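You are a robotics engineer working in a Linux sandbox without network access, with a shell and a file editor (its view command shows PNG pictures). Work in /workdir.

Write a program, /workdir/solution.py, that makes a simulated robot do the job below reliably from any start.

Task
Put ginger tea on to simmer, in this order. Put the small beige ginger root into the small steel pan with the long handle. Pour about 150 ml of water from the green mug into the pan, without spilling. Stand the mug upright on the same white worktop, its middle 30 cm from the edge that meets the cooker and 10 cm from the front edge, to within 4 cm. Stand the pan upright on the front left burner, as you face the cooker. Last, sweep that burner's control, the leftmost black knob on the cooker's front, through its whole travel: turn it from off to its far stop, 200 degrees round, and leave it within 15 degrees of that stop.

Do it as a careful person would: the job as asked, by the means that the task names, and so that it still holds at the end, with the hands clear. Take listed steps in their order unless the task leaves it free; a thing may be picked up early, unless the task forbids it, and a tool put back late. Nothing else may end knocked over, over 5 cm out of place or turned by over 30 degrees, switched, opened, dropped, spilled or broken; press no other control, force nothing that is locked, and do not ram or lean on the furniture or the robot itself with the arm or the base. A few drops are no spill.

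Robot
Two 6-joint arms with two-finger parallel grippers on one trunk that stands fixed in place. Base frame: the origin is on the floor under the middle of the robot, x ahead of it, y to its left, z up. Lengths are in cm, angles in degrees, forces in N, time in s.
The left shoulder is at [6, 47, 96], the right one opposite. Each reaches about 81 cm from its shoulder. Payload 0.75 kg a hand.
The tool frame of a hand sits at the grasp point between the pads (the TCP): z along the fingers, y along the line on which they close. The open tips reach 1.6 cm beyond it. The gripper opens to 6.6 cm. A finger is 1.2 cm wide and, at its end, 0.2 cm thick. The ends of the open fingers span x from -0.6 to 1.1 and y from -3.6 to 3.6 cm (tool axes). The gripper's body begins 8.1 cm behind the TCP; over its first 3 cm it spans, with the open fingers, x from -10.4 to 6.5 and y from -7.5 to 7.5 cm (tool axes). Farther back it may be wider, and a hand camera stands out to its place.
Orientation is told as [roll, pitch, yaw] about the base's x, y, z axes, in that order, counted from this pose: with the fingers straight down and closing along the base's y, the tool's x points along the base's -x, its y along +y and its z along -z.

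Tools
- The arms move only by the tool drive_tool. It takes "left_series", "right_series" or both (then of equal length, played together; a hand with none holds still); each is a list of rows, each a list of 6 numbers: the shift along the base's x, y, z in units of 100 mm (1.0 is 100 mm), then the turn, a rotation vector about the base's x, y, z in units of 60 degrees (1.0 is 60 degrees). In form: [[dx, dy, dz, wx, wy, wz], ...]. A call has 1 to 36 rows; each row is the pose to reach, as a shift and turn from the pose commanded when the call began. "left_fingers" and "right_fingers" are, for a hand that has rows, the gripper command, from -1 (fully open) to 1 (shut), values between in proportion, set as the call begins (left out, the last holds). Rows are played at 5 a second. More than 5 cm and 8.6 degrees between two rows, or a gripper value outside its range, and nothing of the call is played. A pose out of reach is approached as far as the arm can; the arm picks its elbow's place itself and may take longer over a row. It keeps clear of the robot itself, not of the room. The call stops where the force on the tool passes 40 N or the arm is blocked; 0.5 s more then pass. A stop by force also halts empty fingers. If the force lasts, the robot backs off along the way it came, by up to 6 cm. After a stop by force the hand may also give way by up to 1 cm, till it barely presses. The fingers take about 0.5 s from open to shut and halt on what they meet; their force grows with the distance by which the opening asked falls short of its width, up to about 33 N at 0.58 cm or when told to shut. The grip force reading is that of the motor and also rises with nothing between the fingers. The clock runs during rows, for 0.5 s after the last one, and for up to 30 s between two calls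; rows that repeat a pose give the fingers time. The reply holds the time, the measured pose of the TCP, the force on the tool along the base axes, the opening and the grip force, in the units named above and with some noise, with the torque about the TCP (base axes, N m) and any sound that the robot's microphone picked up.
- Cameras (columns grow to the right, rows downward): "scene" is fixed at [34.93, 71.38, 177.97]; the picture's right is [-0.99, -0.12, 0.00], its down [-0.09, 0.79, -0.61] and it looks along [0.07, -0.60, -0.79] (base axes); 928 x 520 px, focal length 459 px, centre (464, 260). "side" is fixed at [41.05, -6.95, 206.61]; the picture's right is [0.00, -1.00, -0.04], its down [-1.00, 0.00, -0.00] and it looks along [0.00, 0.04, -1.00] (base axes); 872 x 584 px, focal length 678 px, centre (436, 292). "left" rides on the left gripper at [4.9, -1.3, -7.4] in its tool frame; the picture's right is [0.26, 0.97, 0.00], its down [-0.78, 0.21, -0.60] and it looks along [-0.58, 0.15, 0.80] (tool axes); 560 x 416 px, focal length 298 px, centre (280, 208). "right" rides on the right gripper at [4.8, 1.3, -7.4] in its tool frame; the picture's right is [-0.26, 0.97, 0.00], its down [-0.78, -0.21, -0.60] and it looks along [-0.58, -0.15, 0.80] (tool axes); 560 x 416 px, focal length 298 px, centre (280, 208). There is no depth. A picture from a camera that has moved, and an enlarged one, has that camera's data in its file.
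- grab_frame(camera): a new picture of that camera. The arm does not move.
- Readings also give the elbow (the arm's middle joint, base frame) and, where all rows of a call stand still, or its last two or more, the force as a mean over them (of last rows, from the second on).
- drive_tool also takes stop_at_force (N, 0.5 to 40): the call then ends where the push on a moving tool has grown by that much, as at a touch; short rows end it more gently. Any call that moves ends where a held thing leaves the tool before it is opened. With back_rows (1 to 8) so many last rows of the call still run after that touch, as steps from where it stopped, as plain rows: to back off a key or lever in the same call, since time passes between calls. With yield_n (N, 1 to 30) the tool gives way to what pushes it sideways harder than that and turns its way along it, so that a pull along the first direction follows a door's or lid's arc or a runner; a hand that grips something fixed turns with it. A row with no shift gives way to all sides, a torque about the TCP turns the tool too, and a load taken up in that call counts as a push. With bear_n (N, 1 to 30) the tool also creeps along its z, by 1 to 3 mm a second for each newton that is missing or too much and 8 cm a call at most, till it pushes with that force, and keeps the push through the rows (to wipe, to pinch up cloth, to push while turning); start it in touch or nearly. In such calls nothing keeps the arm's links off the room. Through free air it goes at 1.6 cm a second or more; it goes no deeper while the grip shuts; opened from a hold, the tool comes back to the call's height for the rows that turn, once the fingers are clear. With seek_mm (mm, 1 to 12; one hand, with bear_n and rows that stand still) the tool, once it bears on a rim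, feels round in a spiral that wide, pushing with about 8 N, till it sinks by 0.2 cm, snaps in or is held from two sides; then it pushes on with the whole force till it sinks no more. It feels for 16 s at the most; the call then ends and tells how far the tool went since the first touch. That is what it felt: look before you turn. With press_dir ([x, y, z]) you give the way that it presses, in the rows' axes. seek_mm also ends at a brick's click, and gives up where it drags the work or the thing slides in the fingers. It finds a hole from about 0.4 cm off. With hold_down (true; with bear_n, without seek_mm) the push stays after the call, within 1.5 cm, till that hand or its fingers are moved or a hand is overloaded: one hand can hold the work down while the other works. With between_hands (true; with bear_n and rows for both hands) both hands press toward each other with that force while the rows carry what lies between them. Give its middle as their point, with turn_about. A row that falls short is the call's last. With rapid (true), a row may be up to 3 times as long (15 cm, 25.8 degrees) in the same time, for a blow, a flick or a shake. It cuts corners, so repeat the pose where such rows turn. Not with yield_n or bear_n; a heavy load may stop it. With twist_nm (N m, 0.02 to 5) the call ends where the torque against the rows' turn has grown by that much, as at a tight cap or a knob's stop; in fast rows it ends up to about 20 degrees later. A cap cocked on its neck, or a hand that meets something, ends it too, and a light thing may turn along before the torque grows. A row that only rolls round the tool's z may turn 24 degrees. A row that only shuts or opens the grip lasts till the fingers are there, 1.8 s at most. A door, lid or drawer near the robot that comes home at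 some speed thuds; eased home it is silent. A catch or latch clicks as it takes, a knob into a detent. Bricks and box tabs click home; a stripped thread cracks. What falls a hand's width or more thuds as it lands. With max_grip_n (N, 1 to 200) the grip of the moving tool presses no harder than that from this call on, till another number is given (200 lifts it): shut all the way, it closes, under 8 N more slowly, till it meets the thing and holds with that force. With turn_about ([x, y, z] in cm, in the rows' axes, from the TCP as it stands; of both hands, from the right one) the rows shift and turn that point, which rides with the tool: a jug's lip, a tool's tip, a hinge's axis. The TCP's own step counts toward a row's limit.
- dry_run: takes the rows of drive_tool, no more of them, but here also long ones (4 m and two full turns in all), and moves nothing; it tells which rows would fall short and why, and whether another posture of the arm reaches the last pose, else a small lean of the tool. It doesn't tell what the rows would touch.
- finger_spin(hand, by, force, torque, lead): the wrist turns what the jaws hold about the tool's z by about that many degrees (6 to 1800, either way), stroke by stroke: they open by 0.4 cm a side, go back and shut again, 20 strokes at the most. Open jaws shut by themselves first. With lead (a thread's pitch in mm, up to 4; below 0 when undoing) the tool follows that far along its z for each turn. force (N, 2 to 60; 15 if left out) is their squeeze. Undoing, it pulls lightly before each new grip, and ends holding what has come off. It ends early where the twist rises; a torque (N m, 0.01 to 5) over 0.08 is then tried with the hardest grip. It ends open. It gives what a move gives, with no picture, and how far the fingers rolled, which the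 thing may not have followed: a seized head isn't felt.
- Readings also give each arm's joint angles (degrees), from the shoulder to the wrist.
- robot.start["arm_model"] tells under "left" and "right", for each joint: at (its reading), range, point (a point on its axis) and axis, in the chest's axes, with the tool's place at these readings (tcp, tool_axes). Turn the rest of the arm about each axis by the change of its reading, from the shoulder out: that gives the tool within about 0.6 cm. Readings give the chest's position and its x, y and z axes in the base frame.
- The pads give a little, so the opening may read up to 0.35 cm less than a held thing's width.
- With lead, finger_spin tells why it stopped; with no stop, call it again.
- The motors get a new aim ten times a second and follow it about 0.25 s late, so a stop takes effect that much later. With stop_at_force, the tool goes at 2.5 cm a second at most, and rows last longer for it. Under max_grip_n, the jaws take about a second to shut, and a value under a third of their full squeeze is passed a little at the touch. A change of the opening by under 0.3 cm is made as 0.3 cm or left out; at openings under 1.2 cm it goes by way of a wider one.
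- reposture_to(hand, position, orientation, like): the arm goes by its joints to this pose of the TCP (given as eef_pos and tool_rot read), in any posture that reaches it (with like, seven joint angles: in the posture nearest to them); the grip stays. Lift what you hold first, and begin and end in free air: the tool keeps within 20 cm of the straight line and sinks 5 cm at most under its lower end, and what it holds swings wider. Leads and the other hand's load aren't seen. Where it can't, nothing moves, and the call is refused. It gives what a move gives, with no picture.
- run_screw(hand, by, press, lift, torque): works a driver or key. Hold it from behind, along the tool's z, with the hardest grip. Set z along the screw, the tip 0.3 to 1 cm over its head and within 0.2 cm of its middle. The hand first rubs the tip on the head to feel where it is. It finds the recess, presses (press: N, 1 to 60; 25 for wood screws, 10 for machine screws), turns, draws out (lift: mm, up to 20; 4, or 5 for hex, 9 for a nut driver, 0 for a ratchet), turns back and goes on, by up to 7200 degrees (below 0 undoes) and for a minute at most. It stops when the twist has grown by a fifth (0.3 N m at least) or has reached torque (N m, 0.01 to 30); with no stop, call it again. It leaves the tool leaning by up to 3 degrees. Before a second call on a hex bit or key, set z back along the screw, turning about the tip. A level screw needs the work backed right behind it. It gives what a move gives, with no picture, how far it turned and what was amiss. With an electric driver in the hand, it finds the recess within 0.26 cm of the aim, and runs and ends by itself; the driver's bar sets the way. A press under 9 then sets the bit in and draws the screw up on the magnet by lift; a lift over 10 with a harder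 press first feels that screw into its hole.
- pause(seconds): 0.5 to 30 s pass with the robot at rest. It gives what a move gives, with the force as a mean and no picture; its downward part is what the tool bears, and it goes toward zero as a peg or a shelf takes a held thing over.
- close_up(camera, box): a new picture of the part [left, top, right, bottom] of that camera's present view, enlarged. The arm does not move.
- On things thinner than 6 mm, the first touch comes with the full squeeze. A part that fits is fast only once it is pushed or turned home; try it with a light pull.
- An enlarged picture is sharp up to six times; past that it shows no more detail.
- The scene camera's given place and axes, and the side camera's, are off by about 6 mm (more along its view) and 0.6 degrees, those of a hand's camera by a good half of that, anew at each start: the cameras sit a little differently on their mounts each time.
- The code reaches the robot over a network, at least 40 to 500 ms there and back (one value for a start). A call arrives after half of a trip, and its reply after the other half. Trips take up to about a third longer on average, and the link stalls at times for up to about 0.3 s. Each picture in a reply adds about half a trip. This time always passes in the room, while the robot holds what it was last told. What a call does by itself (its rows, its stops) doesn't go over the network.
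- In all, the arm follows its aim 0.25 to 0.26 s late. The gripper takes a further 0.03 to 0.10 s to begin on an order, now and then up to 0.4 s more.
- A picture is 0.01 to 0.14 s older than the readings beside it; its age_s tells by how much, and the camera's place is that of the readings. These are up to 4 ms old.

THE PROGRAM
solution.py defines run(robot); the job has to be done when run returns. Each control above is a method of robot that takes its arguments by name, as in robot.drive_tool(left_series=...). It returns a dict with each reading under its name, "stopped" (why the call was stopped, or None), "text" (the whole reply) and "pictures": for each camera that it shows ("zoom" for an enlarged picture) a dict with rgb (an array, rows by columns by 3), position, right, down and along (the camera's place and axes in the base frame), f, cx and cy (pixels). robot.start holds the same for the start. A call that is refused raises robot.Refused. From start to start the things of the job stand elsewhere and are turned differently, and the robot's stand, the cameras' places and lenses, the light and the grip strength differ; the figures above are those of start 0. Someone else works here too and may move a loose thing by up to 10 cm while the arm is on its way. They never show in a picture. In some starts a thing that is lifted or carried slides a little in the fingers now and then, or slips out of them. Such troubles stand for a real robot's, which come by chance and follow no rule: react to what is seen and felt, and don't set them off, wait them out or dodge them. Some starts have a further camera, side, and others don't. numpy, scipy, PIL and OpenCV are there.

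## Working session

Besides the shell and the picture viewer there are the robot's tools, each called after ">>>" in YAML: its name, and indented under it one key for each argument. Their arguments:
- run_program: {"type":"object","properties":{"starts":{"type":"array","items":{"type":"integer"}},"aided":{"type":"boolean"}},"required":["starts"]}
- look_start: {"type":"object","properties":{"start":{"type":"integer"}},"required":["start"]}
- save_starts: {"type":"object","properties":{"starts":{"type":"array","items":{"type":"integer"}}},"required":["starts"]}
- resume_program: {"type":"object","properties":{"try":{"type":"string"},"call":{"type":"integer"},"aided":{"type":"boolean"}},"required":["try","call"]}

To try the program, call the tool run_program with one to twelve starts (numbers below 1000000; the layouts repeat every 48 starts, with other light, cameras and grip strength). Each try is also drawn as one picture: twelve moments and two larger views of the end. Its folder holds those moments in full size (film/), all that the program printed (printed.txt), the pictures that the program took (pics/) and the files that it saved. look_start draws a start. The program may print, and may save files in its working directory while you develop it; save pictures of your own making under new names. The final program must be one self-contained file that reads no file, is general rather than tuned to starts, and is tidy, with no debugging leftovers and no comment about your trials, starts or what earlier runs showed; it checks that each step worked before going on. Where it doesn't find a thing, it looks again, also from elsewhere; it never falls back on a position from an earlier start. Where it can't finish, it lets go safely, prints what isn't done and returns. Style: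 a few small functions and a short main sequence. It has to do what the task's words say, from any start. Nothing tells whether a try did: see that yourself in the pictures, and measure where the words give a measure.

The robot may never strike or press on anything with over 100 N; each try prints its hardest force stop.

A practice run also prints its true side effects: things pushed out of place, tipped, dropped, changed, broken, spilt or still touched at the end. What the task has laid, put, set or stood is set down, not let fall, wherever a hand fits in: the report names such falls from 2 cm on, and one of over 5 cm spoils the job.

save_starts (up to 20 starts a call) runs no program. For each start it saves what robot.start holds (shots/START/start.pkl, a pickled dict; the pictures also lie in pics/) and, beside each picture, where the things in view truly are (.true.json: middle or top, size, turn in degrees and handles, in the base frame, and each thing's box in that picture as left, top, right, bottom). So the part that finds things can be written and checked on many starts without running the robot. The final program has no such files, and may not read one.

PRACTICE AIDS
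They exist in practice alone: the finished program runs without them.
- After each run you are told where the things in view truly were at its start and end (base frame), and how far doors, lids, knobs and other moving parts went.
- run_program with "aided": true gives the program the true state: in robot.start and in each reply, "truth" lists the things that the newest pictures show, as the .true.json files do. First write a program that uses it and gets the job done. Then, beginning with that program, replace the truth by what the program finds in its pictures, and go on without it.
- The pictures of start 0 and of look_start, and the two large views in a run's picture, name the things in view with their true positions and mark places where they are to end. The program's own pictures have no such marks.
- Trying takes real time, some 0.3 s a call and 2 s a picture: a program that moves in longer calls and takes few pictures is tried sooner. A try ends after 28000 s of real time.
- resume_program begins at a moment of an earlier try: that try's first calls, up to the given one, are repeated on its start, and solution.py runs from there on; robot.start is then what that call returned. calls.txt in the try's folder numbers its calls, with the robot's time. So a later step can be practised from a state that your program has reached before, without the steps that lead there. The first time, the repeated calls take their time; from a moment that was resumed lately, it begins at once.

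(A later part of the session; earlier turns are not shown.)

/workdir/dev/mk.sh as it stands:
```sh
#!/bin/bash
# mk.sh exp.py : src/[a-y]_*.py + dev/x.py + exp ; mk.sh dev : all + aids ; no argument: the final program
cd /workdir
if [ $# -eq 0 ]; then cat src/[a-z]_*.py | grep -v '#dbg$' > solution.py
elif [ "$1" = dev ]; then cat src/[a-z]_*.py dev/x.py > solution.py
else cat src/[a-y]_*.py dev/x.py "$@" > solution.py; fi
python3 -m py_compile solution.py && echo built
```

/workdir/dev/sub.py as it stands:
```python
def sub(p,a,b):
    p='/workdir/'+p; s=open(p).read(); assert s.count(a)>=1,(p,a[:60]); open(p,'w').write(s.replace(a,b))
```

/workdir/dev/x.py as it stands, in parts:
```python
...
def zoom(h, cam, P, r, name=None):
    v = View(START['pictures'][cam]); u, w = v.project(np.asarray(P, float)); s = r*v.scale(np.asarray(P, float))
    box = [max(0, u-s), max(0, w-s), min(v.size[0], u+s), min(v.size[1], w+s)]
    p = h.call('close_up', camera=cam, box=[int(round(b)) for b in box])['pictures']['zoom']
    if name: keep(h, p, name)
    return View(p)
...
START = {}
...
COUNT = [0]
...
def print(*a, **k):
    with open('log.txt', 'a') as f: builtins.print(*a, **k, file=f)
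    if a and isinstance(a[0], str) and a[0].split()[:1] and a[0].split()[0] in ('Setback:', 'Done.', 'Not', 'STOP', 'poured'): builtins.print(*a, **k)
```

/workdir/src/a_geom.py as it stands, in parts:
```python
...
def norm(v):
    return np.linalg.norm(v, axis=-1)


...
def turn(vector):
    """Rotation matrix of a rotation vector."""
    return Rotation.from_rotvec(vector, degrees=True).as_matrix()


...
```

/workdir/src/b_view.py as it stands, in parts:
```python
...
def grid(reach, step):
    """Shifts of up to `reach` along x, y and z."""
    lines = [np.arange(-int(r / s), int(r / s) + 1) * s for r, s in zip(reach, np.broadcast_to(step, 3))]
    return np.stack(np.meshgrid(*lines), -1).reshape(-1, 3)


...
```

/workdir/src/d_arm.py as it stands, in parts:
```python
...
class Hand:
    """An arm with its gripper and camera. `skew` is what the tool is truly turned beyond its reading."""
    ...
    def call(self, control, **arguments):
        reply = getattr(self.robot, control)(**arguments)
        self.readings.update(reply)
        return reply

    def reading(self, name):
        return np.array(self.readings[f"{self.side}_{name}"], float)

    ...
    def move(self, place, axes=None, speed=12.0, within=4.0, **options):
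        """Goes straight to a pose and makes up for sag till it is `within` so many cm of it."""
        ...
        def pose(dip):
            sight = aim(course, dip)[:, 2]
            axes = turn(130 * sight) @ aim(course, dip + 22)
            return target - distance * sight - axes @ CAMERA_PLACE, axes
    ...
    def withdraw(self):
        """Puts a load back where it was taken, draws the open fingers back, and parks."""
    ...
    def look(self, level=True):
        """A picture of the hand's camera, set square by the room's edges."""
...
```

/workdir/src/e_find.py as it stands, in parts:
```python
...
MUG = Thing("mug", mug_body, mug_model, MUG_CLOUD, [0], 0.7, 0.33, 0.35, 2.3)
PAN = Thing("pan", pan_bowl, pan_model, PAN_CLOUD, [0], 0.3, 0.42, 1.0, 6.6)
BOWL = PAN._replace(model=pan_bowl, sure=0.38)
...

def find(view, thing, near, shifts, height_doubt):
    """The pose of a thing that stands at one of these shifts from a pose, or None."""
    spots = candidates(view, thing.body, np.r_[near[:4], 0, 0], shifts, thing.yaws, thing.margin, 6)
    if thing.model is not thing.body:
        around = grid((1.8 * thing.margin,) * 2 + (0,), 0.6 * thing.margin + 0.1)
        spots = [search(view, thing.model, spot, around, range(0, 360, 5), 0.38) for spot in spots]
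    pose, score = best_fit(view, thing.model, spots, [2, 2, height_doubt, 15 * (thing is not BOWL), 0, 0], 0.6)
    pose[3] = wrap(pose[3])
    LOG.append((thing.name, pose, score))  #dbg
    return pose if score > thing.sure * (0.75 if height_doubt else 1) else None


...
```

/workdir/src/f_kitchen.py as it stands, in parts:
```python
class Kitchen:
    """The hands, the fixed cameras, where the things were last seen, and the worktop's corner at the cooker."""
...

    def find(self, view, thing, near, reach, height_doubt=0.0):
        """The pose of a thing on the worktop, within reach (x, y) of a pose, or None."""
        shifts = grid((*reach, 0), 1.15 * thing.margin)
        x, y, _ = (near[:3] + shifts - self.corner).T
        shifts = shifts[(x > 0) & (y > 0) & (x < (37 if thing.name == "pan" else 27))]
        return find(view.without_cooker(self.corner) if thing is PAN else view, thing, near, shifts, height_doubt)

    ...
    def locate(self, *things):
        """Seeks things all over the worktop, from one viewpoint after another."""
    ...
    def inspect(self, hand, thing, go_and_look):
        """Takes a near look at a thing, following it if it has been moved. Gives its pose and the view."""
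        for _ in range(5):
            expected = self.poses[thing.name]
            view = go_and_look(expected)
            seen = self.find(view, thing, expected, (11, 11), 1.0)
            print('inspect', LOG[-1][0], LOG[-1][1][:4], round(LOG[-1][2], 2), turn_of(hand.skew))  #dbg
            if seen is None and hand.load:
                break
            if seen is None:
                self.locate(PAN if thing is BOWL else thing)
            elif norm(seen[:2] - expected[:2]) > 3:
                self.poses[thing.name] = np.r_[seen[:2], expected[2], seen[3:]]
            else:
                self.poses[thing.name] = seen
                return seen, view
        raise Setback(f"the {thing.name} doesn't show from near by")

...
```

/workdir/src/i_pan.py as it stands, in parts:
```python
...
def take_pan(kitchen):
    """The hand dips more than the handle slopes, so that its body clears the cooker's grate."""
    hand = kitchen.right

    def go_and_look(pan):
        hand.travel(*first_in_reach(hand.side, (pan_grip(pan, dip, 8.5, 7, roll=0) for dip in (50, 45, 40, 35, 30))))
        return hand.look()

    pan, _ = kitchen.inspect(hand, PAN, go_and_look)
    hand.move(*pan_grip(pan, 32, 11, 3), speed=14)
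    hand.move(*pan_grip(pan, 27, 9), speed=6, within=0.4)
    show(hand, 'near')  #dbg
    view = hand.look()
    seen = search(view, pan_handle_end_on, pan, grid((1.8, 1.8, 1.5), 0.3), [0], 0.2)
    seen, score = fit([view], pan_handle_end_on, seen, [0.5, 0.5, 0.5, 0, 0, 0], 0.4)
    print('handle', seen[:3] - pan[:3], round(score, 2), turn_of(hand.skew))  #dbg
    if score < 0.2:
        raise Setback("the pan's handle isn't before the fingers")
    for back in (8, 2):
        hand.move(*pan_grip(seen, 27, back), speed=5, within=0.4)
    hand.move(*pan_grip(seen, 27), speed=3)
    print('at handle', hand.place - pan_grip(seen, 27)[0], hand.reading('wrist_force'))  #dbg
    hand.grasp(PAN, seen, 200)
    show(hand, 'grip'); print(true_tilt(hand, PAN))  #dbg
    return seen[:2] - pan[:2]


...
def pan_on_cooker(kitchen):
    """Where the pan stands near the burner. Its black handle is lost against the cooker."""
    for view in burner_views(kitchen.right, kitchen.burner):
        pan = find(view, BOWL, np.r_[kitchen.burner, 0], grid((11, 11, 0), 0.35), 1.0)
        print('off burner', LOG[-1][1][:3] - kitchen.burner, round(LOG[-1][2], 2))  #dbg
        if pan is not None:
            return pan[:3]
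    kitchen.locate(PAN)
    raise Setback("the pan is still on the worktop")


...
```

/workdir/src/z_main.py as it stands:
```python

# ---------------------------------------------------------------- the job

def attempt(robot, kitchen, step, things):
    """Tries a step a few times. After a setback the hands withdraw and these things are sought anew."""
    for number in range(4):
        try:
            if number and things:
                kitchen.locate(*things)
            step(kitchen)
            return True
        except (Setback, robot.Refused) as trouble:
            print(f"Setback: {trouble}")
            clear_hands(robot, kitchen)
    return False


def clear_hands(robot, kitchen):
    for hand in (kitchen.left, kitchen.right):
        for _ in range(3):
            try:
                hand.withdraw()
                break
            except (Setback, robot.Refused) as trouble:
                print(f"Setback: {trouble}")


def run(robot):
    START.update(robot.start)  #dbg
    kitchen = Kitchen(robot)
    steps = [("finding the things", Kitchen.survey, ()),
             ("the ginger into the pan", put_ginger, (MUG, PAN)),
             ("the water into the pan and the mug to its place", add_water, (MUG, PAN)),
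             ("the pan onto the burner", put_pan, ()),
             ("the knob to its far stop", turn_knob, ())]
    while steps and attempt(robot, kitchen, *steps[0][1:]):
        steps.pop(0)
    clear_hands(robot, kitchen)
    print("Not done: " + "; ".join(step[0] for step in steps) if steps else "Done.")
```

```bash
cd /workdir; cat > dev/scores.py <<'EOF'
import sys,re,glob
for d in sorted(sum([glob.glob('/workdir/runs/'+a+'_*') for a in sys.argv[1:]],[])):
    out=[]
    for l in open(d+'/log.txt'):
        if l.startswith('locate'): out.append('L('+','.join(x[1:] for x in re.findall(r'\]\), ([\d.]+)\)',l))+')'); continue
        m=re.match(r'(inspect|handle|near|off) (\w+ )?\[.*?\] ([\d.]+)',l)
        if m: out.append((m.group(1)[0]+(m.group(2) or ' ')[0]).strip()+m.group(3)[1:])
    print(d.split('start')[1],' '.join(out)[:200])
EOF
python3 dev/scores.py 046 049
```

```text
10 L(.6,.45,.65) ig.66 n.66 ip.35 ip.53 im.45 ip.53 n.55 n.49 im.4 ip.72 h.3 ip.59
17 L(.6,.46,.65) ig.65 n.65 ip.51 ip.61 im.42 ip.65 n.58 n.57 im.45 ip.54 h.24 ip.57 ip.47 h.25 ip.52 h.23 ip.64
22 L(.71,.36,.62) ig.63 n.64 ip.56 ip.66 im.45 ip.66 n.62 n.53 L(.44,.63) im.47 im.48 n.63 n.5 im.57 ip.51 h.31 ip.6
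24 L(.68,.4,.61) ig.64 n.63 ip.57 ip.55 im.41 ip.58 n.56 n.52 im.36 ip.51 h.39 ip.61
27 L(.62,.47,.61) ig.65 n.62 ip.55 ip.41 im.39 ip.6 n.6 n.49 im.35 ip.54 h.58 ip.59 ip.64 h.18 ip.59 ip.63 h.25 ip.55 ip.57 ip.63 h.25 ip.6 ip.69 h.21 ip.6 ip.66 h.28
29 L(.58,.44,.64) ig.66 n.61 L(.44,.64) ip.56 L(.48) ig.41 n.51 ip.47 ip.42 im.41 ip.57 n.57 n.42 im.45 ip.53 h.26 ip.58
46 L(.68,.43,.58) ig.64 n.5 ip.51 ip.59 im.47 ip.65 n.67 n.54 im.42 ip.5 h.27 ip.61
9 L(.59,.56,.59) ig.62 n.63 ip.54 ip.62 im.45 ip.62 n.53 n.57 im.47 ip.5 h.3 ip.61
59 L(.59,.55,.62) ig.65 n.62 L(.55,.61) ip.6 L(.5) ig.62 n.57 ip.48 ip.66 im.44 ip.53 n.62 n.47 im.3 ip.61 h.3 ip.59
60 L(.59,.51,.66) ig.65 n.61 ip.53 ip.59 im.41 ip.59 n.52 n.52 im.29 ip.55 n.53 n.42 im.36 ip.55 h.51 ip.59 ip.65 ip.57 ip.63 ip.28 L(.17) L(.18) L(.25) L(.29) L(.25) ip.26 L(.17) L(.13) L(.25) L(.19) L(
68 L(.52,.38,.63) ig.65 n.63 L(.38,.62) ip.37 L(.49) ig.62 n.6 ip.58 ip.59 im.44 ip.59 n.55 n.53 im.42 ip.56 h.5 ip.54
73 L(.48,.46,.61) ig.65 n.64 ip.59 ip.55 im.42 ip.63 n.62 n.49 im.43 ip.61 h.3 ip.61
78 L(.61,.5,.57) ig.55 n.54 ip.48 ip.52 im.39 ip.66 n.54 n.54 im.4 ip.55 h.51 ip.54
79 L(.59,.52,.61) ig.66 n.64 ip.24 L(.52,.61) ip.58 L(.5) ig.66 n.57 ip.43 ip.57 im.45 ip.61 n.62 n.5 im.24 L(.54) im.41 ip.45 h.26 ip.54
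84 L(.54,.51,.57) ig.63 n.62 ip.59 ip.65 im.44 ip.65 n.58 n.53 im.39 ip.52 h.26 ip.61
85 L(.6,.48,.54) ig.65 n.62 ip.59 ip.57 im.43 ip.66 n.56 n.55 im.43 ip.5 h.25 ip.59
86 L(.19,.15,.13) L(.15,.19,.13) L(.2,.07,.24) L(.0,.04,.16) L(.19,.06,.07) L(.21,.14,.17) L(.16,.13,.12) L(.18,.11,.21) L(.0,.03,.16) L(.09,.06,.08) L(.42,.52,.55) L(.61) ig.68 n.61 ip.48 ip.59 im.43 ip
87 L(.57,.49,.64) ig.64 n.56 ip.53 ip.51 im.39 ip.6 n.55 n.54 im.43 ip.45 h.27 ip.56
92 L(.66,.47,.68) ig.64 n.63 ip.45 ip.37 im.37 ip.59 n.58 n.44 im.36 ip.52 h.29 ip.56
93 L(.53,.42,.6) ig.68 n.64 ip.58 ip.55 im.44 ip.65 n.6 n.44 im.43 ip.59 h.28 ip.63 ip.63
```

```bash
cd /workdir/dev; head -1 ../runs/049_start78/log.txt | cut -c1-200; grep burner ../runs/049_start78/log.txt; cat > e27.py <<'EOF'

_play = Hand.play
def traced(self, poses, **o):
    r = _play(self, poses, **o)
    builtins.print('  ', COUNT[0], len(poses), self.place, self.place - poses[-1][0], 'F', self.reading('wrist_force').round(), self.reading('joint angles').round())
    if not r: zoom(self, 'scene', self.place, 15); self.look(False)
    return r

def run(robot):
    robot.start.setdefault('pictures', {})
    K = Kitchen(robot); K.cameras = ['scene']
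    r = K.left.call('grab_frame', camera='scene'); START['pictures'] = dict(r['pictures'])
    h = K.right; h.skew = turn([-0.69, 2.41, -4.49])
    Hand.play = traced
    place = np.r_[h.place[:2], 85.7]
    builtins.print(h.place)
    h.move(place, h.axes, within=0.6)
EOF
cd ..; dev/mk.sh dev/e27.py
```

```text
locate [('ginger', array([ 44.09,  -4.01,  91.4 , 103.78]), 0.61), ('mug', array([ 49.92,  10.84,  91.4 , 149.38]), 0.5), ('pan', array([  66.73,    6.45,   91.4 , -125.52]), 0.57)]
burner [ 14.25 -16.5    0.2 ] [0.71] [-1.38  2.76 -4.76]
off burner [0.39 0.11 1.15]
built
```

>>> resume_program:
  try: "049_start78"
  call: 125
  aided: true

```text
start 78: the program ran to its end; ended at 199 s after 3 calls; force stops 0; side effects: ginger root was let fall 2 cm into its place; picture: runs/057_start78/film.png
truly, at the start (base frame, cm): ginger root middle [44.2, -2.8, 92.4], turned -79.0 degrees; milk pan middle [61.9, 1.9, 96.3], turned -125.0 degrees; mug middle [48.4, 12.9, 96.1], turned 150.0 degrees; left worktop top [54.0, 23.0, 91.4], turned -90.0 degrees; front left ring top [56.5, -26.5, 94.6], turned -90.0 degrees; front left knob middle [36.8, -22.9, 85.3], turned to 0.0 degrees (shut 0.0, open 200.0); back left knob middle [36.8, -34.0, 85.3], turned to 0.0 degrees (shut 0.0, open 200.0); back right knob middle [36.8, -60.0, 85.3], turned to 0.0 degrees (shut 0.0, open 200.0); front right knob middle [36.8, -71.1, 85.3], turned to 0.0 degrees (shut 0.0, open 200.0); burner cap middle [56.5, -26.5, 92.7], turned -90.0 degrees; burner cap middle [56.5, -67.5, 92.7], turned -90.0 degrees
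truly, at the end (base frame, cm): ginger root middle [57.4, -26.1, 96.2], turned -36.0 degrees; milk pan middle [51.7, -32.1, 99.5], turned -126.0 degrees; mug middle [50.8, 20.9, 96.1], turned 161.0 degrees; left worktop top [54.0, 23.0, 91.4], turned -90.0 degrees; front left ring top [56.5, -26.5, 94.6], turned -90.0 degrees; front left knob middle [36.8, -22.9, 85.3], turned to 0.0 degrees (shut 0.0, open 200.0); back left knob middle [36.8, -34.0, 85.3], turned to 0.0 degrees (shut 0.0, open 200.0); burner cap middle [56.5, -26.5, 92.7], turned -90.0 degrees; back right knob middle [36.8, -60.0, 85.3], turned to 0.0 degrees (shut 0.0, open 200.0); left hob grate middle [68.2, -29.3, 92.7], turned -90.0 degrees; oven door middle [40.0, -47.0, 55.0], turned to -0.0 degrees (shut 0.0, open 88.0)
truly, parts that move: front left knob turns from 0 (shut) to 200 (open) degrees: 0 at the start, 0 to 0 on the way, 0 at the end; back left knob turns from 0 (shut) to 200 (open) degrees: 0 at the start, 0 to 0 on the way, 0 at the end; back right knob turns from 0 (shut) to 200 (open) degrees: 0 at the start, 0 to 0 on the way, 0 at the end; front right knob turns from 0 (shut) to 200 (open) degrees: 0 at the start, 0 to 0 on the way, 0 at the end; utensil drawer slides from 0 (shut) to 400 (open) mm: 0 at the start, 0 to 0 on the way, 0 at the end; oven door turns from 0 (shut) to 88 (open) degrees: -0 at the start, -0 to -0 on the way, -0 at the end
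[ 31.8  -23.68 107.14]
   2 10 [ 31.67 -23.71  86.63] [-0.13 -0.03  0.93] F [0. 2. 6.] [ 64.   6.   0. 139. -76.  42. 132.]
   3 2 [ 31.49 -24.03  85.49] [-0.31 -0.35 -0.21] F [-6. -7.  5.] [ 64.   8.   0. 139. -76.  41. 132.]
```

```bash
cd /workdir/dev; cat > ed.py <<'EOF'
from sub import sub
sub('src/e_find.py', '''def find(view, thing, near, shifts, height_doubt):
    """The pose of a thing that stands at one of these shifts from a pose, or None."""
''', '''def find(view, thing, near, shifts, near_by):
    """The pose of a thing that stands at one of these shifts from a pose, or None.

    From near by, its height is fitted too, and a fainter outline will do, the more so where it was expected.
    """
''')
sub('src/e_find.py', "[2, 2, height_doubt, 15 * (thing is not BOWL), 0, 0]", "[2, 2, near_by, 15 * (thing is not BOWL), 0, 0]")
sub('src/e_find.py', "    return pose if score > thing.sure * (0.75 if height_doubt else 1) else None\n",
 "    share = 1 if not near_by else 0.75 if norm(pose[:2] - near[:2]) > 2 else 0.55\n    return pose if score > share * thing.sure else None\n")
sub('src/f_kitchen.py', "def find(self, view, thing, near, reach, height_doubt=0.0):", "def find(self, view, thing, near, reach, near_by=False):")
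sub('src/f_kitchen.py', "thing, near, shifts, height_doubt)", "thing, near, shifts, near_by)")
sub('src/f_kitchen.py', "expected, (11, 11), 1.0)", "expected, (11, 11), near_by=True)")
sub('src/i_pan.py', "grid((11, 11, 0), 0.35), 1.0)", "grid((11, 11, 0), 0.35), near_by=True)")
sub('src/i_pan.py', "    if score < 0.2:\n", "    if score < 0.15:\n")
open('../src/z_main.py','w').write('''

# ---------------------------------------------------------------- the job

def clear_hands(kitchen):
    for hand in (kitchen.left, kitchen.right):
        for _ in range(3):
            try:
                hand.withdraw()
                break
            except Exception as trouble:
                print(f"Setback: {trouble}")


def attempt(kitchen, step, things):
    """Tries a step a few times. Whatever goes wrong, the hands withdraw, and these things are sought anew."""
    for number in range(4):
        try:
            if number and things:
                kitchen.locate(*things)
            step(kitchen)
            return True
        except Exception as trouble:
            print(f"Setback: {trouble}")
            if not isinstance(trouble, Setback): import traceback; builtins.print(traceback.format_exc()[-700:])  #dbg
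            clear_hands(kitchen)
    return False


def run(robot):
    START.update(robot.start)  #dbg
    kitchen = Kitchen(robot)
    steps = [("finding the things", Kitchen.survey, ()),
             ("the ginger into the pan", put_ginger, (MUG, PAN)),
             ("the water into the pan and the mug to its place", add_water, (MUG, PAN)),
             ("the pan onto the burner", put_pan, ()),
             ("the knob to its far stop", turn_knob, ())]
    while steps and attempt(kitchen, *steps[0][1:]):
        steps.pop(0)
    clear_hands(kitchen)
    print("Not done: " + "; ".join(step[0] for step in steps) if steps else "Done.")
''')
EOF
python3 ed.py; cd ..; dev/mk.sh dev
```

```text
built
```

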